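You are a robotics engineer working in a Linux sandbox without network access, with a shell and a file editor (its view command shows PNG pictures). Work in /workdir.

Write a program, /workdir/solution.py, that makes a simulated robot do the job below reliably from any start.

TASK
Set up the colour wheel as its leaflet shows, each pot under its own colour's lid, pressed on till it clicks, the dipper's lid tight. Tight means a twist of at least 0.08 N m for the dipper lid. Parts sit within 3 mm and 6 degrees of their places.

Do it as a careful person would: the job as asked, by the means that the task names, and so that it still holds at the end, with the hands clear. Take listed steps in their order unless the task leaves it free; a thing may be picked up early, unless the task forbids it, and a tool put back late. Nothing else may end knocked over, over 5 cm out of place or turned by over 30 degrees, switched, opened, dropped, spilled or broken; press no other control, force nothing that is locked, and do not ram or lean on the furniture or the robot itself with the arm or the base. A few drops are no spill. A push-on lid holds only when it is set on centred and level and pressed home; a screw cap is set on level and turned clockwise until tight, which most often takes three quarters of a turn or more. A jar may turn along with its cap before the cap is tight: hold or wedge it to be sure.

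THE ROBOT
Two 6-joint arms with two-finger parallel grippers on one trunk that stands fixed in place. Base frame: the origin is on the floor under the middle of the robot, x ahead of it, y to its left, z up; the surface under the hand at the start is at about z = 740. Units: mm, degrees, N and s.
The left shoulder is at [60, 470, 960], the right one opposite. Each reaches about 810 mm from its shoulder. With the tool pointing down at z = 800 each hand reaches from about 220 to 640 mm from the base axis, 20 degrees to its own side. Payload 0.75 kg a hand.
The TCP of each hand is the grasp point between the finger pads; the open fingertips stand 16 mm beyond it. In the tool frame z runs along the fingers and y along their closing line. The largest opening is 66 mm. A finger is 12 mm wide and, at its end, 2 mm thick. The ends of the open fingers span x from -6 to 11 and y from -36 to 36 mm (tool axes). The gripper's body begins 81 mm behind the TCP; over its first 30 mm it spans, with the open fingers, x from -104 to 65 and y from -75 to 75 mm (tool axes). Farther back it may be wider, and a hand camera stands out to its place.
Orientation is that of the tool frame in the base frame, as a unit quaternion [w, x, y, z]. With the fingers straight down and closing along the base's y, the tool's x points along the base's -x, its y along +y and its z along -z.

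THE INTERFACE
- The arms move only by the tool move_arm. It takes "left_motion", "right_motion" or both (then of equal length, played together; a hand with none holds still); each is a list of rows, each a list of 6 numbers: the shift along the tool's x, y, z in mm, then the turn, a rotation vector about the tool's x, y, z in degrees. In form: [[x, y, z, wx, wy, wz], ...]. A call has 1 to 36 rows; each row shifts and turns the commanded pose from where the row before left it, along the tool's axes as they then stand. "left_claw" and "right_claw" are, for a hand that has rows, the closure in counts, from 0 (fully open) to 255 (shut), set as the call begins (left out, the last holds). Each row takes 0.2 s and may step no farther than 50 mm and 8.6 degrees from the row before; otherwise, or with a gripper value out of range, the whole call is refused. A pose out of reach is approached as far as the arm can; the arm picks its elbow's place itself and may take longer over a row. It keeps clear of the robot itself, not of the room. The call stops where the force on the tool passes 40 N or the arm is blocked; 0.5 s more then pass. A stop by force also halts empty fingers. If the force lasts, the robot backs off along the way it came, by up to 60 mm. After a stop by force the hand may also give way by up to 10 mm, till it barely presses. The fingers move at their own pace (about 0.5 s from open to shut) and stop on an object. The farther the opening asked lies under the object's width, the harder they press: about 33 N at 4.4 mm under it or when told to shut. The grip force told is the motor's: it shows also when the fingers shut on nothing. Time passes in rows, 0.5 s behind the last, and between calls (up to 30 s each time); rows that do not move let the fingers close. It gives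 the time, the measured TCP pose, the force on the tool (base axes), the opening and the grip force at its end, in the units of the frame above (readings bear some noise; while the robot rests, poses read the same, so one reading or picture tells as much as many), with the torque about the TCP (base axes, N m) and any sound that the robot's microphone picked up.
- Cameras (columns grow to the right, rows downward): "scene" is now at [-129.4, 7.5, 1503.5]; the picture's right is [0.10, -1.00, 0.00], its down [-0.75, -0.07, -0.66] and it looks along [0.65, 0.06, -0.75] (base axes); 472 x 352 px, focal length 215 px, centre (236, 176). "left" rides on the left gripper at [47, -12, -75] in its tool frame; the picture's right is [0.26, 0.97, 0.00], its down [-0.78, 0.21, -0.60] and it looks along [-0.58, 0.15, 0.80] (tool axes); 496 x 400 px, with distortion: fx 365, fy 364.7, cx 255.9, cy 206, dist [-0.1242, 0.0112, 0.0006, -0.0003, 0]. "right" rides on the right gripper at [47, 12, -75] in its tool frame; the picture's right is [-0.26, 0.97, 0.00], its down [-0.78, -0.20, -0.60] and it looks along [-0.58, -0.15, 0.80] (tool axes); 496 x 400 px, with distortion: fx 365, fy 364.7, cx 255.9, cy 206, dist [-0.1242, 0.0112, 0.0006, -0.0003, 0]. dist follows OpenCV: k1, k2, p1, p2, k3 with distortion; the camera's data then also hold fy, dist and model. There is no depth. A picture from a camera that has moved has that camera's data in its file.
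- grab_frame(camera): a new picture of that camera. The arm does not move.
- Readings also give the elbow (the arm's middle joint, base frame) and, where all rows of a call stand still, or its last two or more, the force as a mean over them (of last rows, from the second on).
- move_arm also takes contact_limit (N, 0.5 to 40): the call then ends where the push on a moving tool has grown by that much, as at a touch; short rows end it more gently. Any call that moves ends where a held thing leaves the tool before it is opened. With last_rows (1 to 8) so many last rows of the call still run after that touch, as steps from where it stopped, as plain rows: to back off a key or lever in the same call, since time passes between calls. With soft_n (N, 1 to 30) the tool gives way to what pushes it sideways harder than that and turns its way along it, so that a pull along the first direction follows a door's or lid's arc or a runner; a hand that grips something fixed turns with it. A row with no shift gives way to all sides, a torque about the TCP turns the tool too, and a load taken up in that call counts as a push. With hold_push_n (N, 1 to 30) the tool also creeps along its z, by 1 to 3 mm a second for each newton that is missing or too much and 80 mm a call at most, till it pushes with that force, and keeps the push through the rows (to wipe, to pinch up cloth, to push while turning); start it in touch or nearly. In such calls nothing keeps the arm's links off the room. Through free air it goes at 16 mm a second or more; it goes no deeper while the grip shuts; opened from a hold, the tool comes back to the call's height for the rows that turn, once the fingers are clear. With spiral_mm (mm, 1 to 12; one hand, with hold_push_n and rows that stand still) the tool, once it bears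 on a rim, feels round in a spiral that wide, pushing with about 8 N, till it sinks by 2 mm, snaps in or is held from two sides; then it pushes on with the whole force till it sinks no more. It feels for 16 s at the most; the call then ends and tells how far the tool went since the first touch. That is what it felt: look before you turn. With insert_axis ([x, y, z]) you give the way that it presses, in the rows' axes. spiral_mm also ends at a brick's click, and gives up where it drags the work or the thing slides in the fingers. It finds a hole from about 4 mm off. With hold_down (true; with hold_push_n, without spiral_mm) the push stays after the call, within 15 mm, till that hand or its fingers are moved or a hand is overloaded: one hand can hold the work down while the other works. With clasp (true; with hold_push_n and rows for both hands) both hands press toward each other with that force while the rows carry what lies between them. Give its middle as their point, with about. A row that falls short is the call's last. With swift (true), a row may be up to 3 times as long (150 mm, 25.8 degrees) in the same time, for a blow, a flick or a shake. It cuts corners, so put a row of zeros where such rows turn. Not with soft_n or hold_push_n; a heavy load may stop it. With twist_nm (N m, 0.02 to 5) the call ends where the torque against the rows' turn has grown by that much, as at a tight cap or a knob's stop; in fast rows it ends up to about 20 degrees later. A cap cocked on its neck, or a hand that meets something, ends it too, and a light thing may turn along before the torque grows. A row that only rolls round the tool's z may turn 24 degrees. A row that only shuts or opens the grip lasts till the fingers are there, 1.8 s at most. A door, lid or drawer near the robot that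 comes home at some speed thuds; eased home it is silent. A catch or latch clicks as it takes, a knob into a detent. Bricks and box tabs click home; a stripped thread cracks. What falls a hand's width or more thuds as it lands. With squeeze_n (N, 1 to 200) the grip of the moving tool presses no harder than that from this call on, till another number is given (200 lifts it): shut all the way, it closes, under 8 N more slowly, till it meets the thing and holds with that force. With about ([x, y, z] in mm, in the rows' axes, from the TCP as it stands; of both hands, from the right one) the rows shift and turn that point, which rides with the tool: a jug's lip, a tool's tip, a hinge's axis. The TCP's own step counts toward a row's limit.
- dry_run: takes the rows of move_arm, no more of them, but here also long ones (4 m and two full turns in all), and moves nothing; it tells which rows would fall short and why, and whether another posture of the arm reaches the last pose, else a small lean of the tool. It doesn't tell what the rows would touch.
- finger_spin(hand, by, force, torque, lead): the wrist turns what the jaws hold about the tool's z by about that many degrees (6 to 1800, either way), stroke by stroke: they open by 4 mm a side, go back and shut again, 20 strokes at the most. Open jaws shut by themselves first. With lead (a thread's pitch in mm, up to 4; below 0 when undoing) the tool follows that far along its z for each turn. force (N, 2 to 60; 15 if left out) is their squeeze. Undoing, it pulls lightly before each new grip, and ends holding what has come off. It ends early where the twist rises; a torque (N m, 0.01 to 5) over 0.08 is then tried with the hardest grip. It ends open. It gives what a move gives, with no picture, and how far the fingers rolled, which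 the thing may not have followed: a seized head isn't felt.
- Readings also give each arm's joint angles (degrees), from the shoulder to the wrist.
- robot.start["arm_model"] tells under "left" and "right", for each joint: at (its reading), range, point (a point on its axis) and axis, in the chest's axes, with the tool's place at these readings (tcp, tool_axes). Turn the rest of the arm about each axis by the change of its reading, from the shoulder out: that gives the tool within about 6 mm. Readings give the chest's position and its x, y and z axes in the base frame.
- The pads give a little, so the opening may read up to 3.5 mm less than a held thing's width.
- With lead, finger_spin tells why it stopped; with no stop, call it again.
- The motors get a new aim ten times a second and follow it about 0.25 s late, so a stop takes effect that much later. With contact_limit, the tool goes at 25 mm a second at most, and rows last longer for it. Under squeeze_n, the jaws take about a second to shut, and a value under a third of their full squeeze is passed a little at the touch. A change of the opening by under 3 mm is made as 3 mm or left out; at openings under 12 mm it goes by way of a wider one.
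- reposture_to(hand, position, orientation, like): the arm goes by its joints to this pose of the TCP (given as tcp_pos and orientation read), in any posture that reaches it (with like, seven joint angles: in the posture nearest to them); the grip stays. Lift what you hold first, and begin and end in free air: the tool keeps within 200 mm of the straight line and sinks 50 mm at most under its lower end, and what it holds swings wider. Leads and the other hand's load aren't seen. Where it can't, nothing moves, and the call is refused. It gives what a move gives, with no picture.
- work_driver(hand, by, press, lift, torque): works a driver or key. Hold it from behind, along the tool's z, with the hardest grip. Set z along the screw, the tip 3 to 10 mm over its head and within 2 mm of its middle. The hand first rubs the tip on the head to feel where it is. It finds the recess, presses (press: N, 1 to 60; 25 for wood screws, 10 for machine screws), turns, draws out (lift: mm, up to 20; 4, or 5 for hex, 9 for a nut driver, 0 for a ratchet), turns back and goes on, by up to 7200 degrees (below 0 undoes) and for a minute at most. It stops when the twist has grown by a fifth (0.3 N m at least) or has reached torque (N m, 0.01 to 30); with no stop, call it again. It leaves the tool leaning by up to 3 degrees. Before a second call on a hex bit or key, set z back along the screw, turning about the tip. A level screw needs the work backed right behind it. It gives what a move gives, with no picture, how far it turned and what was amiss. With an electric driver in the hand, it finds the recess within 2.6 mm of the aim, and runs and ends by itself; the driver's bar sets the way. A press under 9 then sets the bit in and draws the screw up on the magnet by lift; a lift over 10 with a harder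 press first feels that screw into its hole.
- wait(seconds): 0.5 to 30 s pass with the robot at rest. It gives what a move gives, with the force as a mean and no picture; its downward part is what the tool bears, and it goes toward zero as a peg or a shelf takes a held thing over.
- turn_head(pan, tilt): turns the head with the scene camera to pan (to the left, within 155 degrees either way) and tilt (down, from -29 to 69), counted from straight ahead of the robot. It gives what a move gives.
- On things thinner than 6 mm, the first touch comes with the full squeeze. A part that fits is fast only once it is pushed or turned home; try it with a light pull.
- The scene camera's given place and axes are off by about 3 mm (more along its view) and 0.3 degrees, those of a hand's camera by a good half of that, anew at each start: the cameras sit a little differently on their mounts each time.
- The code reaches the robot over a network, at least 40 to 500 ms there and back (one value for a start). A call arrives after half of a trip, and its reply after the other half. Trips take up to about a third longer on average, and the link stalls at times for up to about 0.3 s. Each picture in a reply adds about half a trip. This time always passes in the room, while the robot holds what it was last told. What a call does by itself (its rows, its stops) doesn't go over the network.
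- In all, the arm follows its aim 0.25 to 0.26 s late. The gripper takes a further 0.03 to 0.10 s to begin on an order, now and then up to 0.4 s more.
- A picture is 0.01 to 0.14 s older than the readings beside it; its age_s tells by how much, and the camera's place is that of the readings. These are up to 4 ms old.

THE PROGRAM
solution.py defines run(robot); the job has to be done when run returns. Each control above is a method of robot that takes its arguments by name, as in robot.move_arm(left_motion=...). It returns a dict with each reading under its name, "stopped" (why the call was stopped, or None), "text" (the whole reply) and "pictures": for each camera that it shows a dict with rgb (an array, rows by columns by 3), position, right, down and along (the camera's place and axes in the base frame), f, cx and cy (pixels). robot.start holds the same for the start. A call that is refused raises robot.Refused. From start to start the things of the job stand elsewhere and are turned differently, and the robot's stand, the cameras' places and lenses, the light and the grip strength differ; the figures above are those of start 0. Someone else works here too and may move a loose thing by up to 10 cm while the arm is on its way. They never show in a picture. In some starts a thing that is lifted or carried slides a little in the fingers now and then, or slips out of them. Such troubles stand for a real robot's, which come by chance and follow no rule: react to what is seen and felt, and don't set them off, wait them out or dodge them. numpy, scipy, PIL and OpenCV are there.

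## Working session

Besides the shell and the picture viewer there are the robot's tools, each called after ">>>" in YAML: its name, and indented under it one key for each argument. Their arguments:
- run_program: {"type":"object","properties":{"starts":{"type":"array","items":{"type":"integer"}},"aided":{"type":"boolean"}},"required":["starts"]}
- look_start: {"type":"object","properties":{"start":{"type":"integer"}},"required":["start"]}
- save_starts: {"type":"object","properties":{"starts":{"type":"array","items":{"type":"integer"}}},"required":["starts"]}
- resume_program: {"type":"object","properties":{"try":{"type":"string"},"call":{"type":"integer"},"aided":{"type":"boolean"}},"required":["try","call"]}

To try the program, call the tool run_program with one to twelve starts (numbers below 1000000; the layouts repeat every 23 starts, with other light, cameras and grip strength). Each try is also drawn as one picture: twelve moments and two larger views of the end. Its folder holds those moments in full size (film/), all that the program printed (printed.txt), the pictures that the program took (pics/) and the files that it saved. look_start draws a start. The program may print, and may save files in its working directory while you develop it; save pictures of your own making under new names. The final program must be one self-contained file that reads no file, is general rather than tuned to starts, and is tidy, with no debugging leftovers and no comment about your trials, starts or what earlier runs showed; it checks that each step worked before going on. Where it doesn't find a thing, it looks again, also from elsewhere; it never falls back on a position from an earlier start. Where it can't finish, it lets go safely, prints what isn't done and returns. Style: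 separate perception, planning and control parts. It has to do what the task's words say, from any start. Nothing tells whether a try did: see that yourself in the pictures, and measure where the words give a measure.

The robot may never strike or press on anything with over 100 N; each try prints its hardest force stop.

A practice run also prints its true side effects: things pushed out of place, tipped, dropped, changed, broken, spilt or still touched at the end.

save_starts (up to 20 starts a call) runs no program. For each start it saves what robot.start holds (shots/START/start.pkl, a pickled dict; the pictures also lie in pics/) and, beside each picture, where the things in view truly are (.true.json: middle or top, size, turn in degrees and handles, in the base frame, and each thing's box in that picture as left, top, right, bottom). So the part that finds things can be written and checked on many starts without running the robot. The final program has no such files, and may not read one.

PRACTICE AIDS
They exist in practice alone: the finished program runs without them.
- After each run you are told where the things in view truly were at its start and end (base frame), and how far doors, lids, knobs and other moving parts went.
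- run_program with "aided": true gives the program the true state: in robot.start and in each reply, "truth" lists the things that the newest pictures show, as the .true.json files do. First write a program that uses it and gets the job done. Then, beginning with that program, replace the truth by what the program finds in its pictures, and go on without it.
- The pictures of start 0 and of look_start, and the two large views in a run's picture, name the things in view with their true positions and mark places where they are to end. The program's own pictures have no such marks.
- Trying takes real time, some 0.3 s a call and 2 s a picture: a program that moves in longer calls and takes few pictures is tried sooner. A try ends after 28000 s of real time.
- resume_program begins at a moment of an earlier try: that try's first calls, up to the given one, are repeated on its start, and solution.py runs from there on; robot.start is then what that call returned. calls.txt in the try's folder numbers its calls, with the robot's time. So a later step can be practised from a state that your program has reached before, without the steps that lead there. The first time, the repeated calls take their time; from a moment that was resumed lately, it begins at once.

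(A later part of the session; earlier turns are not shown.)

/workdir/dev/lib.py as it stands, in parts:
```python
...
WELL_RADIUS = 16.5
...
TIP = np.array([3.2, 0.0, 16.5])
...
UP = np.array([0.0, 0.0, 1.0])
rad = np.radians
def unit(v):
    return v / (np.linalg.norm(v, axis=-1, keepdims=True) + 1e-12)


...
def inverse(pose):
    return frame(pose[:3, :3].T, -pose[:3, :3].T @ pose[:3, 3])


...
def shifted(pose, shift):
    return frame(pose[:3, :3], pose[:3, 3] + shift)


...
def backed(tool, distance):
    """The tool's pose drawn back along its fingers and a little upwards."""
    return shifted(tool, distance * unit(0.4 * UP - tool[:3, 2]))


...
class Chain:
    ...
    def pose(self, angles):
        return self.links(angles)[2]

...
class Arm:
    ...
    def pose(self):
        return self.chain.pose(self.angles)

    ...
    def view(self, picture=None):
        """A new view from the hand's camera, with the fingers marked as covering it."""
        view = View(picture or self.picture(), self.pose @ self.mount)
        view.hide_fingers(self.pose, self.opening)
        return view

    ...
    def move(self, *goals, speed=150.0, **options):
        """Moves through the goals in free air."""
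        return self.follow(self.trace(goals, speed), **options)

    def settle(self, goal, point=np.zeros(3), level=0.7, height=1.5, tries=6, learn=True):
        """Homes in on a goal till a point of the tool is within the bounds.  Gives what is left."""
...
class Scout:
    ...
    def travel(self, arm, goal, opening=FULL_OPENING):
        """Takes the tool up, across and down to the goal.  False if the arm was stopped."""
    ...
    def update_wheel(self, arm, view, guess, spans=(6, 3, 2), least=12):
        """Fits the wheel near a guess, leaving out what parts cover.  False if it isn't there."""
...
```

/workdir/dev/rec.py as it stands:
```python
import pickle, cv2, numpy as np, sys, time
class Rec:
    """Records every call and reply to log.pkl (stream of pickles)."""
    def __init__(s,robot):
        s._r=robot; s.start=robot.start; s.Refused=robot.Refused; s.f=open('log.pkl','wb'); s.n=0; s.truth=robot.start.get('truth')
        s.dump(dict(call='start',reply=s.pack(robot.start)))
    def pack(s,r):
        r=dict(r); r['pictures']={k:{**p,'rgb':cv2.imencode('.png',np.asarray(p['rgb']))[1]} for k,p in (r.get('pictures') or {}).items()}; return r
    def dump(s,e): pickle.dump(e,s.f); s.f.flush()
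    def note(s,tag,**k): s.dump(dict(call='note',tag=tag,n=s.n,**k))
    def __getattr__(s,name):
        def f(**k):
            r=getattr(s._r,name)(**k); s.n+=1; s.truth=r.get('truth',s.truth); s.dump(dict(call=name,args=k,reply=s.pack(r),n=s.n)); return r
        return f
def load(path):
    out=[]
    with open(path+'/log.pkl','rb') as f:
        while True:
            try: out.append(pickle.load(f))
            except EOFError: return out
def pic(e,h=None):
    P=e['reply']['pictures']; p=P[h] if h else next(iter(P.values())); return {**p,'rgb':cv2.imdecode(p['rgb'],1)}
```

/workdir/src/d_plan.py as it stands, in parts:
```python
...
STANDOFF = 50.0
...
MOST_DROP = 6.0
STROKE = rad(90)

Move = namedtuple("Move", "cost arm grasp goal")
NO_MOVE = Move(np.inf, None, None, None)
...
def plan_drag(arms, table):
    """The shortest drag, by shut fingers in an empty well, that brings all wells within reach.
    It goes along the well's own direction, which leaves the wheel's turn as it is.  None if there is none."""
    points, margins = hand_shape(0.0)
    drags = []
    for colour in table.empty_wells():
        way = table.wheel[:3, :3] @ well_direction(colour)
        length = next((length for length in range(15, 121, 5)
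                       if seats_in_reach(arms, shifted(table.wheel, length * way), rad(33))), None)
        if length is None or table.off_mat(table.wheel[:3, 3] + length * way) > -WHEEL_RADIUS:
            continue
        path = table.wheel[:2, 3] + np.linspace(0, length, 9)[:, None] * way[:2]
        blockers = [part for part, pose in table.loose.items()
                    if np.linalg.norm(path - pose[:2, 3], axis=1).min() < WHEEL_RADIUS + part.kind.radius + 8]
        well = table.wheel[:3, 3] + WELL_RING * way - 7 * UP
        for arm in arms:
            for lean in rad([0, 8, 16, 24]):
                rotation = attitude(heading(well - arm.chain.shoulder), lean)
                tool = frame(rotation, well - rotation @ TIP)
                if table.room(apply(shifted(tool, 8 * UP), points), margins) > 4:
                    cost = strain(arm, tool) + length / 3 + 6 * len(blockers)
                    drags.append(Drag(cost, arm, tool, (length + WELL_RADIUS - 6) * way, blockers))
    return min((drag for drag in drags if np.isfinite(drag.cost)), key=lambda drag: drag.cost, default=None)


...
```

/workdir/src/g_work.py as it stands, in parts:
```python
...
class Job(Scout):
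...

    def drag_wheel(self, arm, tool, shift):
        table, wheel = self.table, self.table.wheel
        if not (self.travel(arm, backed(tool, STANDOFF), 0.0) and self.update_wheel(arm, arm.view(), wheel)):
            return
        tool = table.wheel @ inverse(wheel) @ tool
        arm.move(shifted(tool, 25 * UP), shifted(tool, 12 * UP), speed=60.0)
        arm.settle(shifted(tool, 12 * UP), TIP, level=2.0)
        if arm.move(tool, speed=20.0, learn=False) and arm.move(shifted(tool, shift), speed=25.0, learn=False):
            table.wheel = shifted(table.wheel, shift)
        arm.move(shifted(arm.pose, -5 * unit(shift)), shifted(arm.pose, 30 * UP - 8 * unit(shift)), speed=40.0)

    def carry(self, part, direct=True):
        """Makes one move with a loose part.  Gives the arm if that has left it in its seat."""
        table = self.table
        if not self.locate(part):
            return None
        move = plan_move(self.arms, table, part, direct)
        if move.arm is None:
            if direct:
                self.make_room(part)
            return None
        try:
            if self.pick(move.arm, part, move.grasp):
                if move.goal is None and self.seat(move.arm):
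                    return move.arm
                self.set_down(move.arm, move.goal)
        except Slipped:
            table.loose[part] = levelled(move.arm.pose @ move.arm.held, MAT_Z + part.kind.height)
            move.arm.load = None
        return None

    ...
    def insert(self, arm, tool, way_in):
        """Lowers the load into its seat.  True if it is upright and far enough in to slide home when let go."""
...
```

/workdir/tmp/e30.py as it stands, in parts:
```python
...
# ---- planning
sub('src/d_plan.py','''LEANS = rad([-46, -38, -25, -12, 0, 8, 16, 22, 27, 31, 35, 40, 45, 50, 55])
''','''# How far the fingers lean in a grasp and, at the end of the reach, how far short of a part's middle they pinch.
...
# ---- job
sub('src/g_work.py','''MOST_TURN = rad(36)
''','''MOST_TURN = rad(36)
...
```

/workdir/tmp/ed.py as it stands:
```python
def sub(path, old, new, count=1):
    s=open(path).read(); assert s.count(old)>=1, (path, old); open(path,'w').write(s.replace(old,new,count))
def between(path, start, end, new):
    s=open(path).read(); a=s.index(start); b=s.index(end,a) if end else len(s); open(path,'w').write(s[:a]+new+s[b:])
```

```bash
cd /workdir && cat src/e_arm.py src/f_job.py
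```

```text
# ======================================================================================
# Control: one arm
# ======================================================================================

SAG = rad([0.0, 0.5, 0.0, 0.0, 0.0, 0.0])
SPARE = rad([5.0, 0.7, 5.0, 5.0, 5.0, 5.0])
STIFFNESS = 1000 * np.array([60.0, 240.0, 250.0, 25.0, 110.0, 10.0])
MOST_ERROR = np.r_[[4.0] * 3, [rad(0.8)] * 3]


def read_pose(reply, hand):
    w, x, y, z = reply[hand + "_orientation"]
    return frame(Rotation.from_quat([x, y, z, w]).as_matrix(), reply[hand + "_tcp_pos"])


def claw_for(opening):
    return int(np.clip(round(np.interp(opening, (0, 14, 56.2, FULL_OPENING), (255, 200, 40, 0))), 0, 255))


class Slipped(Exception):
    """The load has left the fingers."""


class Arm:
    """Moves an arm to true poses.  Its joints stick and lag, so the aim of each is led past
    its goal by an amount that is learnt on the way."""

    def __init__(self, robot, hand):
        self.robot, self.hand = robot, hand
        self.side = 1 if hand == "left" else -1
        self._read_model(robot.start)
        self.chain = self.read_chain
        picture = robot.start["pictures"][hand]
        self.mount = inverse(read_pose(robot.start, hand)) @ camera_pose(picture)
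        self.heard = ""
        self.load, self.held = None, np.eye(4)  # the part in the hand, and its pose in the tool's frame
        self._take(robot.start)
        self.command = self.read_chain.pose(self.angles)
        self.bias = np.zeros(6)
        self.play = rad([0.28, 0.75, 0.35, 0.15, 0.2, 0.28])

    def _read_model(self, start):
        model = start["arm_model"][self.hand]
        chest = frame(np.array(start.get("chest axes", np.eye(3)), float).T, start.get("chest position", (0, 0, 960)))
        self.joints = [j for j, (low, high) in enumerate(model["range"]) if high > low]
        points = apply(chest, model["point"])[self.joints]
        tool = chest @ frame(nearest_rotation(np.array(model["tool_axes"]).T), model["tcp"])
        corners = np.array([points[1], points[2], points[4], tool[:3, 3]])
        self.read_chain = Chain(points[1], np.linalg.norm(np.diff(corners, axis=0), axis=1))
        angles = self.read_chain.solve(tool)
        axes = np.array(model["axis"])[self.joints] @ chest[:3, :3].T
        self.senses = np.sign((self.read_chain.links(angles)[0] * axes).sum(1))
        self.origins = angles - self.senses * rad(model["at"])[self.joints]
        self.limits = np.sort(self.origins[:, None] + self.senses[:, None] * rad(model["range"])[self.joints], 1)

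    def _take(self, reply):
        """Takes over a reply's readings; the tool's pose refines the coarse joint angles."""
        self.reply = reply
        self.heard += str(reply.get("heard", ""))
        self.opening = reply[self.hand + "_gripper_width"]
        angles = self.origins + self.senses * rad(reply[self.hand + "_joint angles"])[self.joints]
        weights = np.r_[[1 / 0.12] * 3, [1 / rad(0.05)] * 3]
        slopes = self.read_chain.jacobian(angles) * weights[:, None]
        error = step_between(self.read_chain.pose(angles), read_pose(reply, self.hand)) * weights
        self.angles = angles + np.linalg.solve(slopes.T @ slopes + np.eye(6) / rad(0.04) ** 2, slopes.T @ error)

    @property
    def pose(self):
        return self.chain.pose(self.angles)

    def reaches(self, pose, bend=rad(16)):
        """Whether the arm reaches a pose with its elbow and wrist bent and no joint at its end."""
        angles = self.chain.solve(pose)
        return bool(angles[2] > bend and angles[4] > rad(9) and abs(angles[3]) < rad(130)
                    and (angles > self.limits[:, 0] + SPARE).all() and (angles < self.limits[:, 1] - SPARE).all())

    def load_shape(self):
        """A list of the load's points in the tool's frame; empty without a load."""
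        return [apply(self.held, part_shape(self.load.kind))] if self.load else []

    def picture(self):
        return self.robot.grab_frame(camera=self.hand)["pictures"][self.hand]

    def view(self, picture=None):
        """A new view from the hand's camera, with the fingers marked as covering it."""
        view = View(picture or self.picture(), self.pose @ self.mount)
        view.hide_fingers(self.pose, self.opening)
        return view

    def send(self, commands, rest=0, opening=None, **options):
        """Plays a list of commanded poses, one row each, then rests for some rows.  False if
        the arm was stopped or fell short."""
        poses = [self.command]
        for goal in commands:
            start, step = poses[-1], step_between(poses[-1], goal)
            count = int(max(np.linalg.norm(step[:3]) / 48, np.linalg.norm(step[3:]) / rad(8.3))) + 1
            poses += [nudged(start, step * (k + 1) / count) for k in range(count)]
        poses += [poses[-1]] * rest
        if opening is not None:
            options[self.hand + "_claw"] = claw_for(opening)
        for first in range(0, len(poses) - 1, 36):
            part = poses[first:first + 37]
            steps = [inverse(a) @ b for a, b in zip(part, part[1:])]
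            rows = [np.r_[s[:3, 3], np.degrees(turn_of(s[:3, :3]))].round(4).tolist() for s in steps]
            self._take(self.robot.move_arm(**{self.hand + "_motion": rows}, **options))
            halted = self.reply["stopped"] or "out of reach" in self.reply["text"]
            self.command = self.read_chain.pose(self.angles) if halted else part[-1]
            if self.load and self.opening < self.load.kind.width - 4:
                raise Slipped()
            if halted:
                return False
        return True

    def command_for(self, angles, way):
        """The command that brings the joints to these angles, each coming that way (-1, 0, 1)."""
        return nudged(self.read_chain.pose(angles + way * self.play - SAG), self.bias)

    def levers(self, angles, point):
        """How a point of the tool moves with each joint."""
        slopes = self.chain.jacobian(angles)
        return slopes[:3] + np.cross(slopes[3:].T, self.chain.pose(angles)[:3, :3] @ point).T

    def pushing(self, angles, point, force, way=np.zeros(6)):
        """The command with which a point of the tool, held up at these angles, pushes down with
        a force.  The shoulder is on its way down; the other joints come the given way."""
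        give = self.levers(angles, point).T @ (-force * UP) / STIFFNESS
        return self.command_for(angles + give, np.where(np.arange(6) == 1, 1.0, way))

    def grip(self, opening, squeeze=200.0):
        self.send([], rest=4, opening=opening, squeeze_n=squeeze)

    def relax(self):
        """Eases the push off whatever the hand bears on, without lifting the hand."""
        step = step_between(self.command, self.pushing(self.angles, TIP, 0.0))
        self.send([nudged(self.command, share * step) for share in (0.35, 0.7, 1.0)])

    def bearing(self):
        """The rotation about the upright whose x points from the shoulder to the tool."""
        return turn_z(heading(self.pose[:3, 3] - self.chain.shoulder))

    def lead(self, path):
        """Commands that draw the sticking joints along a list of joint angles, and the way in
        which each joint goes last."""
        commands, at, way = [], self.angles, np.zeros(6)
        for angles in path:
            moves = np.abs(angles - at) > rad(0.03)
            way = np.where(moves, np.sign(angles - at), way)
            at = np.where(moves, angles, at)
            commands.append(self.command_for(at, way))
        return commands, way

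    def trace(self, goals, speed):
        """Joint angles, a row apart, along straight lines through the goals at `speed` mm/s."""
        path, start = [], self.pose
        for goal in goals:
            step = step_between(start, goal)
            length = max(np.linalg.norm(step[:3]), 250 * np.linalg.norm(step[3:]))
            count = int(length / (0.2 * speed)) + 1
            shares = np.arange(1, count + 1) / count
            if goal is goals[-1] and length / count > 5:
                shares = np.r_[shares[:-1], 1 - np.array([0.45, 0.15, 0.0]) / count]
            path += [self.chain.solve(nudged(start, step * share)) for share in shares]
            start = goal
        return path

    def follow(self, path, learn=True, **options):
        commands, way = self.lead(path)
        done = self.send(commands, **options)
        if done and learn:
            error = step_between(self.pose, self.chain.pose(path[-1]))
            self.bias = self.bias + 0.3 * np.clip(error, -MOST_ERROR, MOST_ERROR)
            levers = self.chain.jacobian(self.angles)[:3, :2]
            self.play[:2] += 0.15 * way[:2] * np.clip(error[:3] @ levers / (levers ** 2).sum(0), -0.006, 0.006)
        return done

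    def move(self, *goals, speed=150.0, **options):
        """Moves through the goals in free air."""
        return self.follow(self.trace(goals, speed), **options)

    def settle(self, goal, point=np.zeros(3), level=0.7, height=1.5, tries=6, learn=True):
        """Homes in on a goal till a point of the tool is within the bounds.  Gives what is left."""
        for attempt in range(tries + 1):
            error = apply(goal, point) - apply(self.pose, point)
            if attempt == tries or (np.hypot(*error[:2]) < level and abs(error[2]) < height):
                return error
            levers = self.levers(self.angles, point)
            joints = [0, 1, 4]
            change = np.zeros(6)
            change[joints] = np.linalg.solve(levers[:, joints], error)
            if np.abs(step_between(self.chain.pose(self.angles + change), goal)[3:]).max() < rad(1.0):
                self.follow([self.angles + change], learn)
            else:
                self.move(goal, speed=40.0, learn=learn)


# ======================================================================================
# The job: finding its bearings
# ======================================================================================

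# Views of the wheel for calibration: distance, and the tool's yaw, pitch and roll in degrees.
CALIBRATION_VIEWS = ((300, 0, -10, 0), (240, 35, 5, 0), (330, 30, 0, 35), (220, 0, 12, -30), (250, -35, 5, 0),
                     (330, -30, 0, -35), (210, 0, 12, 30), (250, 0, 22, 0), (185, 0, 5, 0))
HEAD_POSES = ((0, 50), (0, 38), (25, 50), (-25, 50), (0, 62))


class Stuck(Exception):
    """The job can't go on."""


class Scout:
    """Moves the hands' cameras over the table and keeps the table's model up to date."""

    def __init__(self, robot):
        self.robot = robot
        self.arms = [Arm(robot, hand) for hand in HANDS]
        self.out = set(self.arms)
        self.table = None

    def travel(self, arm, goal, opening=FULL_OPENING):
        """Takes the tool up, across and down to the goal.  False if the arm was stopped."""
        for other in self.out - {arm}:
            self.park(other)
        self.out.add(arm)
        up, *across = crossing(arm, goal)
        return ((up[2, 3] < arm.pose[2, 3] + 3 or arm.move(up, speed=110.0))
                and arm.move(*across, speed=170.0 if arm.load else 220.0, opening=None if arm.load else opening)
                and (across[-1][2, 3] < goal[2, 3] + 1 or arm.move(goal, speed=110.0)))

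    def park(self, arm):
        up, *across = crossing(arm, parking(arm))
        arm.move(up, speed=110.0)
        arm.move(*across, speed=220.0, opening=FULL_OPENING)
        self.out.discard(arm)

    def find_table(self):
        """Finds the wheel and the mat with the head's camera."""
        for arm in self.arms:
            self.park(arm)
        for pan, tilt in HEAD_POSES:
            self.robot.turn_head(pan=pan, tilt=tilt)
            picture = self.robot.grab_frame(camera="scene")["pictures"]["scene"]
            view = View(picture, camera_pose(picture))
            wheel, contrast = search_wheel(view, frame(np.eye(3), [520.0, 0.0, WHEEL_Z]), 330)
            if contrast > 0.45:
                self.table = Table(search_mat(view, wheel[:3, 3]), wheel)
                return
        raise Stuck("the colour wheel was not found")

    def calibrate(self, arm):
        """Fits the arm's errors to views of the wheel, starting afresh if the wheel is moved.
        Gives what the fit was made from."""
        table, model = self.table, None
        for distance, *turns in CALIBRATION_VIEWS * 4:
            goal = viewpoint(arm, table, table.wheel[:3, 3], distance, *rad(turns))
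            if goal is None or not self.travel(arm, goal):
                continue
            picture = arm.picture()
            if model is None:
                start = self.robot.start
                arm.mount = locate_camera([(start["pictures"][arm.hand], start[arm.hand + "_gripper_width"]),
                                           (picture, arm.opening)], arm.mount)
                model = ArmModel(arm.read_chain, arm.mount, [])
            view = arm.view(picture)
            seen = sight_bare_wheel(view, table.wheel, oriented=bool(model.sightings))
            if seen is None:
                continue
            if np.linalg.norm(seen[:3, 3] - table.wheel[:3, 3]) > 35:
                model.sightings.clear()
            model.sightings.append((arm.angles, inverse(view.pose) @ seen))
            [truth], wheel, misfit = fit_arms([model], levelled(seen, WHEEL_Z))
            if misfit > 1.5:
                del model.sightings[:-1]
                table.wheel = levelled(seen, WHEEL_Z)
                continue
            (arm.chain, arm.mount), table.wheel = truth, wheel
            if len(model.sightings) == len(CALIBRATION_VIEWS):
                return model
        raise Stuck(f"the {arm.hand} hand's camera gave no steady view of the wheel")

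    def calibrate_both(self):
        """Calibrates each arm, makes sure that both saw the wheel in one place, and fits them together."""
        models, wheels = {}, {}
        for arm in self.arms:
            models[arm], wheels[arm] = self.calibrate(arm), self.table.wheel
        for arm in self.arms * 3:
            moved = inverse(wheels[arm]) @ self.find_wheel(arm)
            if np.linalg.norm(moved[:3, 3]) < 3:
                break
            wheels[arm] = self.table.wheel
            models[arm].sightings[:] = [(angles, seen @ moved) for angles, seen in models[arm].sightings]
        truths, self.table.wheel, _ = fit_arms(list(models.values()), levelled(self.table.wheel, WHEEL_Z))
        for arm, truth in zip(models, truths):
            arm.chain, arm.mount = truth

    def find_wheel(self, arm):
        """Looks for the wheel from above, and all round its last place if it isn't there."""
        table = self.table
        for offset in ((0, 0), (0, 90), (0, -90), (90, 0), (-90, 0)):
            goal = viewpoint(arm, table, table.wheel[:3, 3] + [*offset, 0], 300, pitch=rad(-15), high=0.1)
            if goal is not None and self.travel(arm, goal):
                view = arm.view()
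                guess, _ = search_wheel(view, table.wheel, 140, table.empty_wells())
                if self.update_wheel(arm, view, guess, (10, 6, 3, 2), least=50):
                    return table.wheel
        raise Stuck("the colour wheel was lost")

    def update_wheel(self, arm, view, guess, spans=(6, 3, 2), least=12):
        """Fits the wheel near a guess, leaving out what parts cover.  False if it isn't there."""
        table = self.table
        view = view.without([apply(guess @ seat, part_shape(part.kind)) for part, seat in table.seated.items()]
                            + [apply(pose, part_shape(part.kind)) for part, pose in table.loose.items()]
                            + [apply(arm.pose, points) for points in arm.load_shape()])
        outline = wheel_outline(table.empty_wells(), THE_DIPPER not in table.seated)
        fit = fit_outline([view], guess, outline, spans, doubt_of(6, 1.0, 0.3, 4), levelled(guess, WHEEL_Z))
        if fit.matched < least or fit.share < 0.55:
            return False
        table.wheel = fit.pose
        return True

    def look_down(self, point):
        """A view from high above a point, by the nearer hand that can give one; None if none can."""
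        for arm in sorted(self.arms, key=lambda arm: -arm.side * point[1] - 40 * (arm in self.out)):
            goal = viewpoint(arm, self.table, point, 290, pitch=rad(-21), high=0.2)
            if goal is not None and self.travel(arm, goal):
                return arm.view()
        return None

    def survey(self):
        """Looks over the whole table: first for the mat's edges, then for all parts."""
        table = self.table
        views = [view for view in map(self.look_down, survey_spots(table, 0)) if view]
        table.mat = fit_outline(views, table.mat, mat_outline(), (24, 12, 6, 3), doubt_of(8, 0.1, 0.02, 1.5), slack=1.5).pose
        table.loose = agree([sighting for view in views for sighting in sight_parts(view, table)])
        missing = [part for part in STEPS if part not in table.loose]
        if missing:
            self.search(missing, survey_spots(table, 1) + survey_spots(table, 2))

    def search(self, wanted, spots):
        """Looks at one spot after another till the wanted parts are found, and takes note of others
        that have moved.  Gives the last view."""
        table, sightings = self.table, []
        known = {part: pose for part, pose in table.loose.items() if part not in wanted}
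        for view in filter(None, map(self.look_down, spots)):
            sightings += [sighting for sighting in sight_parts(view, table) if not mistaken(sighting, known)]
            found = agree(sightings)
            table.loose.update({part: pose for part, pose in found.items() if part not in table.loose
                                or np.linalg.norm(pose[:3, 3] - table.loose[part][:3, 3]) > 10})
            for part in wanted:
                if part in table.loose and (pose := recognise(view, part, table.loose[part])) is not None:
                    table.loose[part] = found[part] = pose
            if all(part in found for part in wanted):
                return view
        raise Stuck(", ".join(f"the {part}" for part in wanted if part not in found) + " could not be found")

    def look_round(self, point):
        """Close views of a point from three sides."""
        arm, views = max(self.arms, key=lambda arm: arm.side * point[1]), []
        for yaw in rad([-40, 0, 40]):
            goal = viewpoint(arm, self.table, point, 185, yaw, rad(-10), high=0.0)
            if goal is not None and self.travel(arm, goal):
                views.append(arm.view())
        return views

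    def locate(self, part):
        """Makes sure where a loose part is, looking ever farther round its last place.  False if it
        stays unsure."""
        table, place = self.table, self.table.loose[part][:3, 3]
        if table.off_wheel(place) < 0 and self.locate_closely(part, []):
            return True
        spots = sorted((spot for sweep in range(3) for spot in survey_spots(table, sweep)),
                       key=lambda spot: np.linalg.norm(spot - place))
        view = self.search([part], [place, *(place + ring(70.0, 4)[0]), *spots])
        apart = table.off_wheel(table.loose[part][:3, 3]) > part.kind.radius
        return (apart and part is not THE_DIPPER) or self.locate_closely(part, [view])

    def locate_closely(self, part, earlier):
        """Looks at a part from several sides: on the wheel it may rest at any height and tilt, and the
        dipper's foot may be turned any way.  False if the views don't agree."""
        table, pose = self.table, self.table.loose[part]
        views = self.look_round(pose[:3, 3] - part.kind.height / 1.5 * UP)
        if table.off_wheel(pose[:3, 3]) <= part.kind.radius:
            if not views or (pose := triangulate(earlier + views, part, pose)) is None:
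                return False
            table.loose[part] = pose
        return part is not THE_DIPPER or self.locate_foot(views)

    def locate_foot(self, views):
        """Finds out how the dipper's six-sided foot is turned.  False if the views don't agree."""
        sights = [(view, seen) for view in views
                  if (seen := recognise(view, THE_DIPPER, self.table.loose[THE_DIPPER])) is not None]
        if len(sights) < 2 or np.ptp([seen[:3, 3] for _, seen in sights], axis=0).max() > 5:
            return False
        pose = sights[-1][1]
        self.table.loose[THE_DIPPER] = frame(turn_onto(UP, pose[:3, 2]) @ turn_z(orient_dipper(sights)), pose[:3, 3])
        return True
```

```bash
cd /workdir && cat tmp/ed.py dev/x_w1.py dev/resume.py dev/hook.py && cat tmp/sum.py
```

```text
def sub(path, old, new, count=1):
    s=open(path).read(); assert s.count(old)>=1, (path, old); open(path,'w').write(s.replace(old,new,count))
def between(path, start, end, new):
    s=open(path).read(); a=s.index(start); b=s.index(end,a) if end else len(s); open(path,'w').write(s[:a]+new+s[b:])

def _run(robot):
    job = rebuild(robot, '025_start5', CALL)
    table = job.table
    way = table.wheel[:3, :3] @ well_direction('purple'); arm = job.arms[1]
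    well = table.wheel[:3, 3] + WELL_RING * way - 7 * UP
    rotation = attitude(heading(well - arm.chain.shoulder), rad(8)); tool = frame(rotation, well - rotation @ TIP)
    way = table.wheel[:3, :3] @ well_direction('purple')
    print(table.wheel[:3, 3])
    job.drag_wheel(arm, tool, (70 + WELL_RADIUS - 6) * way)
    print(table.wheel[:3, 3]); job.find_wheel(arm); print(table.wheel[:3, 3], np.degrees(heading(table.wheel[:3, 0])))
    job.finish()
CALL=80

import sys
sys.path.insert(0, '/workdir/dev')
from rec import load, pic
def rebuild(robot, run, call):
    """The job as it was at a call of an earlier try (table as at the last snapshot before it)."""
    L = [e for e in load('/workdir/runs/' + run) if e.get('n', 0) <= call]
    st = dict(L[0]['reply']); st['pictures'] = {k: pic(L[0], k) for k in st['pictures']}
    class Proxy:
        start = st
        def __getattr__(s, name): return getattr(robot, name)
    job = Job(Proxy())
    S = [e for e in L if e['call'] == 'note' and e['tag'] == 'state'][-1]['state']
    for a, saved in zip(job.arms, S['arms']):
        for e in L:
            if e['call'] == 'move_arm' and a.hand + '_motion' in e['args']:
                for r in e['args'][a.hand + '_motion']: a.command = a.command @ frame(turn(rad(r[3:])), r[:3])
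                a._take(e['reply'])
                if e['reply']['stopped']: a.command = a.read_chain.pose(a.angles)
        c = saved['chain']; a.chain = Chain(c['shoulder'], c['lengths'], c['zeros'])
        a.mount, a.bias, a.play, a.heard = saved['mount'], saved['bias'], saved['play'], ''
    job.table = Table(S['mat'], S['wheel'])
    job.table.loose = {STEPS[k]: v for k, v in S['loose'].items()}
    job.table.seated = {STEPS[k]: v for k, v in S['seated'].items()}
    job.done = [STEPS[k] for k in S['done']]
    job.out = {a for a in job.arms if np.linalg.norm(a.pose[:3, 3] - parking(a)[:3, 3]) > 40}
    return job


import sys, time, pickle, functools, traceback
sys.path.insert(0, '/workdir/dev')
from rec import Rec
np.set_printoptions(precision=1, suppress=True, linewidth=200)
TAG = ['']
ROBOT = [None]
TRACE = open('trace.txt', 'w', buffering=1)
DEPTH = [0]
def log(*a): print('%4d' % ROBOT[0].n, ' ' * DEPTH[0], *a, file=TRACE)
_view = Arm.view
def _logged_view(self, picture=None):
    v = _view(self, picture)
    self.robot.note(TAG[0] or sys._getframe(1).f_code.co_name, hand=self.hand, camera=v.pose, tool=self.pose, opening=self.opening)
    return v
Arm.view = _logged_view

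def part_named(name):
    if name == 'water dipper': return THE_DIPPER
    if name == 'dipper lid': return THE_CAP
    w = name.split()
    if name.endswith('paint pot'): return Part(POT, w[0])
    if name.endswith('pot lid'): return Part(LID, w[0])

def true_pose(e):
    p = part_named(e['name']); t = rad(e['tilt']); ax = np.array([-np.sin(t), 0, np.cos(t)])
    c = np.array(e['centre'], float)
    if t < 0.05: return frame(turn_z(rad(e['yaw'])), [c[0], c[1], e['foot_top_z'][0] + p.kind.height])
    return stance(c + ax * p.kind.height / 2, ax)

def show(x):
    if isinstance(x, Arm): return x.hand[0].upper()
    if isinstance(x, Part): return str(x)
    if isinstance(x, Kind): return x.name
    if isinstance(x, Move): return 'Move(%.1f %s lean %s goal %s)' % (x.cost, show(x.arm), x.arm and round(np.degrees(np.arccos(-x.grasp[2, 2])) * np.sign(x.grasp[2, 0] * -1)), show(x.goal))
    if isinstance(x, np.ndarray) and x.shape == (4, 4): return '%s<%.1f@%.0f' % (x[:3, 3], np.degrees(tilt_of(x)), np.degrees(heading(x[:3, 2])))
    if isinstance(x, (float, np.floating)): return '%.2f' % x
    if isinstance(x, tuple): return '(' + ' '.join(show(y) for y in x) + ')'
    if isinstance(x, (View, Table, list, Scout)): return ''
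    return str(x)

def truth_of(part):
    return [(e['centre'], e['tilt'], e['yaw']) for e in ROBOT[0].truth or [] if part_named(e['name']) == part]

def traced(f, enter=True):
    @functools.wraps(f)
    def g(*a, **k):
        head = f.__name__ + ' ' + ' '.join(filter(None, (show(x) for x in a)))
        if enter: log('>', head); DEPTH[0] += 1
        try: r = f(*a, **k)
        finally: DEPTH[0] -= enter
        log('<', f.__name__ if enter else head, '=', show(r), *(truth_of(a[1]) if f.__name__ in ('recognise', 'triangulate') else ()))
        return r
    return g

for name in ('install', 'carry', 'make_room', 'seat', 'set_down', 'screw', 'press', 'survey', 'calibrate_both', 'drag_wheel', 'review', 'turn_over'):
    if hasattr(Job, name): setattr(Job, name, traced(getattr(Job, name)))
for name in ('pick', 'hover', 'lower', 'inspect', 'stroke', 'find_wheel', 'locate', 'locate_foot', 'locate_closely', 'insert', 'check_seat', 'let_go'):
    if hasattr(Job, name): setattr(Job, name, traced(getattr(Job, name), False))
recognise, orient_dipper, triangulate = traced(recognise, False), traced(orient_dipper, False), traced(triangulate, False)
Arm.settle = traced(Arm.settle, False)
_held = recognise_held
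def recognise_held(view, part, tool, guess):
    r = _held(view, part, tool, guess); log('< recognise', part, show(guess), '=', show(r), *truth_of(part)); return r
_wiggle = Job.wiggle
def _logged_wiggle(self, arm, tool, steps):
    _wiggle(self, arm, tool, steps); log('< wiggled = %.2f' % (arm.pose[2, 3] - tool[2, 3]))
Job.wiggle = _logged_wiggle
_plan_move = plan_move
def plan_move(arms, table, part, direct=True):
    m = _plan_move(arms, table, part, direct); log('plan', str(part), show(table.loose[part]), show(m)); return m
_take = Arm._take
def _logged_take(self, reply):
    _take(self, reply)
    if reply.get('stopped') or reply.get('heard'): log('!!', self.hand, reply.get('stopped'), reply.get('heard'), self.pose[:3, 3], reply[self.hand + '_force'], reply[self.hand + '_moment'], self.opening)
Arm._take = _logged_take
_slip = Slipped.__init__
def _logged_slip(self, *a):
    _slip(self, *a); log('SLIP')
Slipped.__init__ = _logged_slip
_update = Scout.update_wheel
def _logged_update(self, *a, **k):
    old = self.table.wheel; ok = _update(self, *a, **k)
    log('wheel', ok, step_between(old, self.table.wheel)[:3], '%.1f' % np.degrees(step_between(old, self.table.wheel)[5])); return ok
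Scout.update_wheel = _logged_update

def snapshot(job):
    state = {k: v for k, v in job.__dict__.items() if k not in ('robot', 'arms', 'out', 'table')}
    arms = [{k: (v.__dict__ if isinstance(v, Chain) else v) for k, v in a.__dict__.items() if k not in ('robot', 'reply', 'load')} for a in job.arms]
    t = job.table
    return dict(arms=arms, out=[a.hand for a in job.out], done=[STEPS.index(p) for p in job.done], mat=t.mat, wheel=t.wheel,
                loose={STEPS.index(p): v for p, v in t.loose.items()}, seated={STEPS.index(p): v for p, v in t.seated.items()})
_carry = Job.carry
def _saved_carry(self, part, *a, **k):
    self.robot.note('state', part=STEPS.index(part), state=snapshot(self)); return _carry(self, part, *a, **k)
Job.carry = _saved_carry

_run = run
def run(robot):
    ROBOT[0] = robot = Rec(robot)
    t0 = time.process_time()
    try: _run(robot)
    except Exception: log(traceback.format_exc()); print(traceback.format_exc()[-600:])
    print('calls', robot.n, 'cpu %.0f' % (time.process_time() - t0))
import sys,re
def summ(run,parts=None):
    cur=None; out=[]
    for l in open('runs/%s/trace.txt'%run):
        n=l[:5].strip(); s=l[5:].strip()
        if s.startswith('> install'): out.append('\n%s %s:'%(n,s[10:]))
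        elif s.startswith('plan'):
            m=re.search(r'Move\((\S+) (\S+) lean (\S+) goal (\S+)',s); out.append('P(%s,%s,%s%s)'%(m[1],m[2],m[3],'' if m[4].startswith('None') else ',via'))
        elif s.startswith('< lower'): out.append('low %s'%s.split('= ')[1])
        elif s.startswith('< wiggle'): out.append('WIG %s'%s.split('= ')[1])
        elif s.startswith('< settle') and 0: out.append(s.split('= ')[1])
        elif s.startswith('< stroke'): out.append('s'+s.split('= ')[1][0])
        elif s.startswith('!!'): out.append('!'+' '.join(s.split()[2:5])[:30].replace('None ','').split('[')[0])
        elif re.match(r'< (pick|insert|inspect|check_seat|press|screw|seat|locate|review)',s) and s.endswith('False'): out.append(s.split()[1].upper()+'-NO')
        elif re.match(r'[<>] (find_wheel|make_room|drag_wheel|turn_over|review)',s) and not (s[0]=='<' and 'find_wheel' not in s): out.append(s.split()[1].upper())
        elif s.startswith('< triangulate'): out.append('TRI'+('-NO' if '= None' in s else ''))
        elif s.startswith('SLIP') or s.startswith('note'): out.append(s)
        elif 'Traceback' in l: out.append('CRASH')
    text=' '.join(out).replace('!stopped in row ','').replace('!snap','')
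    if BRIEF: text='\n'.join(l for l in text.split('\n') if re.search('NO|SLIP|CRASH|TRI|DRAG|TURN|ROOM|note|!|.FIND',l) or l.count('low')>1+l.count('via'))
    print(run,text)
BRIEF=sys.argv[1]=='-b'
for r in sys.argv[1+BRIEF:]: summ(r.replace('runs/',''))
```

```bash
cd /workdir && python3 - <<'E'
import sys; sys.path.insert(0,'tmp')
from ed import *
between('src/g_work.py','    def drag_wheel(','    def carry(','''    def drag_wheel(self, arm, tool, shift):
        """Sets the shut fingers into a well and draws the wheel along, making up for what the arm lags."""
        table, wheel = self.table, self.table.wheel
        if not (self.travel(arm, backed(tool, STANDOFF), 0.0) and self.update_wheel(arm, arm.view(), wheel)):
            return
        tool = table.wheel @ inverse(wheel) @ tool
        arm.move(shifted(tool, 25 * UP), shifted(tool, 12 * UP), speed=60.0)
        arm.settle(shifted(tool, 12 * UP), TIP, level=2.0)
        lag = np.zeros(3)
        for goal in (shifted(tool, share * shift) for share in (0.0, 0.5, 0.8, 1.0, 1.0)):
            if not arm.move(shifted(goal, lag), speed=25.0, learn=False):
                break
            lag = np.clip(lag + 0.8 * (goal[:3, 3] - arm.pose[:3, 3]) * [1, 1, 0], -30, 30)
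        table.wheel = shifted(table.wheel, (arm.pose[:3, 3] - tool[:3, 3]) * [1, 1, 0] - WELL_SLACK * unit(shift))
        arm.move(shifted(arm.pose, -5 * unit(shift)), shifted(arm.pose, 30 * UP - 8 * unit(shift)), speed=40.0)

''')
sub('src/d_plan.py','(length + WELL_RADIUS - 6) * way','(length + WELL_SLACK) * way')
sub('src/d_plan.py','STROKE = rad(90)\n','STROKE = rad(90)\nWELL_SLACK = WELL_RADIUS - 6.0\n')
E
dev/build.sh hook.py resume.py x_w1.py
```

```text
(no output)
```

>>> resume_program:
  try: "025_start5"
  call: 80
  aided: true

```text
start 5: the program ran to its end; ended at 133 s after 18 calls; force stops 0; side effects: none; picture: runs/027_start5/film.png
truly, at the start (base frame, mm): colour wheel disc middle [510.0, 10.0, 760.0], turned -90.0 degrees; yellow paint pot middle [347.0, 256.0, 757.0], turned 26.0 degrees; orange paint pot middle [617.0, 220.0, 769.0], turned -144.0 degrees; red paint pot middle [353.0, 315.0, 757.0], turned -146.0 degrees; pink paint pot middle [664.0, 131.0, 769.0], turned -143.0 degrees; purple paint pot middle [443.0, 271.0, 769.0], turned -157.0 degrees; blue paint pot middle [419.0, 344.0, 769.0], turned 31.0 degrees; teal paint pot middle [447.0, 159.0, 769.0], turned -163.0 degrees; green paint pot middle [482.0, 372.0, 769.0], turned -104.0 degrees; water dipper middle [521.0, 306.0, 777.0], turned -79.0 degrees; yellow pot lid middle [429.0, -306.0, 757.0], turned -165.0 degrees; orange pot lid middle [497.0, -340.0, 757.0], turned 32.0 degrees; red pot lid middle [581.0, -147.0, 757.0], turned -178.0 degrees; pink pot lid middle [446.0, -183.0, 757.0], turned 31.0 degrees; purple pot lid middle [647.0, -191.0, 757.0], turned -172.0 degrees; blue pot lid middle [339.0, -177.0, 745.0], turned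 -149.0 degrees
truly, at the end (base frame, mm): colour wheel disc middle [437.0, 7.0, 760.0], turned -91.0 degrees; yellow paint pot middle [347.0, 256.0, 757.0], turned 26.0 degrees; orange paint pot middle [617.0, 220.0, 769.0], turned -144.0 degrees; red paint pot middle [353.0, 315.0, 757.0], turned -146.0 degrees; pink paint pot middle [664.0, 131.0, 769.0], turned -143.0 degrees; purple paint pot middle [443.0, 271.0, 769.0], turned -157.0 degrees; blue paint pot middle [419.0, 344.0, 769.0], turned 31.0 degrees; teal paint pot middle [447.0, 159.0, 769.0], turned -164.0 degrees; green paint pot middle [482.0, 372.0, 769.0], turned -104.0 degrees; water dipper middle [521.0, 306.0, 777.0], turned -79.0 degrees; yellow pot lid middle [429.0, -306.0, 757.0], turned -165.0 degrees; orange pot lid middle [497.0, -340.0, 757.0], turned 32.0 degrees; pink pot lid middle [446.0, -183.0, 757.0], turned 31.0 degrees; blue pot lid middle [339.0, -177.0, 745.0], turned -149.0 degrees; teal pot lid middle [501.0, -206.0, 757.0], turned -90.0 degrees; green pot lid middle [501.0, -140.0, 757.0], turned -90.0 degrees
[517.5   8.1 769. ]
[444.3  10.  769.3]
[444.7   6.3 769.2] -0.6294744484168139
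calls 18 cpu 0
```

```bash
cd /workdir && grep -n "" runs/025_start3/trace.txt | sed -n '/orange lid/,$p' | tail -42 | cut -c1-220
```

```text
575: 821   < recognise orange lid [561.  -88.7 796.9]<0.1@-141 = None ([563.0, -87.0, 792.0], 21, 102.0)
576: 825   < recognise orange lid [561.  -88.7 796.9]<0.1@-141 = None ([563.0, -87.0, 792.0], 21, 102.0)
577: 829   < recognise orange lid [561.  -88.7 796.9]<0.1@-141 = None ([563.0, -87.0, 792.0], 21, 102.0)
578: 831   < recognise orange lid [561.  -88.7 796.9]<0.1@-141 = None ([563.0, -87.0, 792.0], 21, 102.0)
579: 833   < recognise orange lid [561.  -88.7 796.9]<0.1@-141 = None ([563.0, -87.0, 792.0], 21, 102.0)
580: 837   < recognise orange lid [561.  -88.7 796.9]<0.1@-141 = None ([563.0, -87.0, 792.0], 21, 102.0)
581: 839   < recognise orange lid [561.  -88.7 796.9]<0.1@-141 = None ([563.0, -87.0, 792.0], 21, 102.0)
582: 843   < recognise orange lid [561.  -88.7 796.9]<0.1@-141 = None ([563.0, -87.0, 792.0], 21, 102.0)
583: 845   < recognise orange lid [561.  -88.7 796.9]<0.1@-141 = None ([563.0, -87.0, 792.0], 21, 102.0)
584: 847   < recognise orange lid [561.  -88.7 796.9]<0.1@-141 = None ([563.0, -87.0, 792.0], 21, 102.0)
585: 849   < recognise orange lid [561.  -88.7 796.9]<0.1@-141 = None ([563.0, -87.0, 792.0], 21, 102.0)
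586: 851   < recognise orange lid [561.  -88.7 796.9]<0.1@-141 = None ([563.0, -87.0, 792.0], 21, 102.0)
587: 853   < recognise orange lid [561.  -88.7 796.9]<0.1@-141 = None ([563.0, -87.0, 792.0], 21, 102.0)
588: 857   < recognise orange lid [561.  -88.7 796.9]<0.1@-141 = None ([563.0, -87.0, 792.0], 21, 102.0)
589: 859   < recognise orange lid [561.  -88.7 796.9]<0.1@-141 = None ([563.0, -87.0, 792.0], 21, 102.0)
590: 861   < recognise orange lid [561.  -88.7 796.9]<0.1@-141 = None ([563.0, -87.0, 792.0], 21, 102.0)
591: 863   < recognise orange lid [561.  -88.7 796.9]<0.1@-141 = None ([563.0, -87.0, 792.0], 21, 102.0)
592: 865   < recognise orange lid [561.  -88.7 796.9]<0.1@-141 = None ([563.0, -87.0, 792.0], 21, 102.0)
593: 869   < recognise orange lid [561.  -88.7 796.9]<0.1@-141 = None ([563.0, -87.0, 792.0], 21, 102.0)
594: 871   < recognise orange lid [561.  -88.7 796.9]<0.1@-141 = None ([563.0, -87.0, 792.0], 21, 102.0)
595: 873   < recognise orange lid [561.  -88.7 796.9]<0.1@-141 = None ([563.0, -87.0, 792.0], 21, 102.0)
596: 877   < recognise orange lid [561.  -88.7 796.9]<0.1@-141 = None ([563.0, -87.0, 792.0], 21, 102.0)
597: 881   < recognise orange lid [561.  -88.7 796.9]<0.1@-141 = None ([563.0, -87.0, 792.0], 21, 102.0)
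598: 883   < recognise orange lid [561.  -88.7 796.9]<0.1@-141 = None ([563.0, -87.0, 792.0], 21, 102.0)
599: 887   < recognise orange lid [561.  -88.7 796.9]<0.1@-141 = None ([563.0, -87.0, 792.0], 21, 102.0)
600: 889   < recognise orange lid [561.  -88.7 796.9]<0.1@-141 = None ([563.0, -87.0, 792.0], 21, 102.0)
601: 891   < recognise orange lid [561.  -88.7 796.9]<0.1@-141 = None ([563.0, -87.0, 792.0], 21, 102.0)
602: 893   < recognise orange lid [561.  -88.7 796.9]<0.1@-141 = None ([563.0, -87.0, 792.0], 21, 102.0)
603: 897   < recognise orange lid [561.  -88.7 796.9]<0.1@-141 = None ([563.0, -87.0, 792.0], 21, 102.0)
604: 899   < recognise orange lid [561.  -88.7 796.9]<0.1@-141 = None ([563.0, -87.0, 792.0], 21, 102.0)
605: 903   < recognise orange lid [561.  -88.7 796.9]<0.1@-141 = None ([563.0, -87.0, 792.0], 21, 102.0)
606: 907   < recognise orange lid [561.  -88.7 796.9]<0.1@-141 = None ([563.0, -87.0, 792.0], 21, 102.0)
607: 911   < recognise orange lid [561.  -88.7 796.9]<0.1@-141 = None ([563.0, -87.0, 792.0], 21, 102.0)
608: 915   < recognise orange lid [561.  -88.7 796.9]<0.1@-141 = None ([563.0, -87.0, 792.0], 21, 102.0)
609: 919   < recognise orange lid [561.  -88.7 796.9]<0.1@-141 = None ([563.0, -87.0, 792.0], 21, 102.0)
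610: 921   < recognise orange lid [561.  -88.7 796.9]<0.1@-141 = None ([563.0, -87.0, 792.0], 21, 102.0)
611: 923   < recognise orange lid [561.  -88.7 796.9]<0.1@-141 = None ([563.0, -87.0, 792.0], 21, 102.0)
612: 927   < recognise orange lid [561.  -88.7 796.9]<0.1@-141 = None ([563.0, -87.0, 792.0], 21, 102.0)
613: 931   < recognise orange lid [561.  -88.7 796.9]<0.1@-141 = None ([563.0, -87.0, 792.0], 21, 102.0)
614: 933   < recognise orange lid [561.  -88.7 796.9]<0.1@-141 = None ([563.0, -87.0, 792.0], 21, 102.0)
615: 935   < recognise orange lid [561.  -88.7 796.9]<0.1@-141 = None ([563.0, -87.0, 792.0], 21, 102.0)
616: 937   < recognise orange lid [561.  -88.7 796.9]<0.1@-141 = None ([563.0, -87.0, 792.0], 21, 102.0)
```

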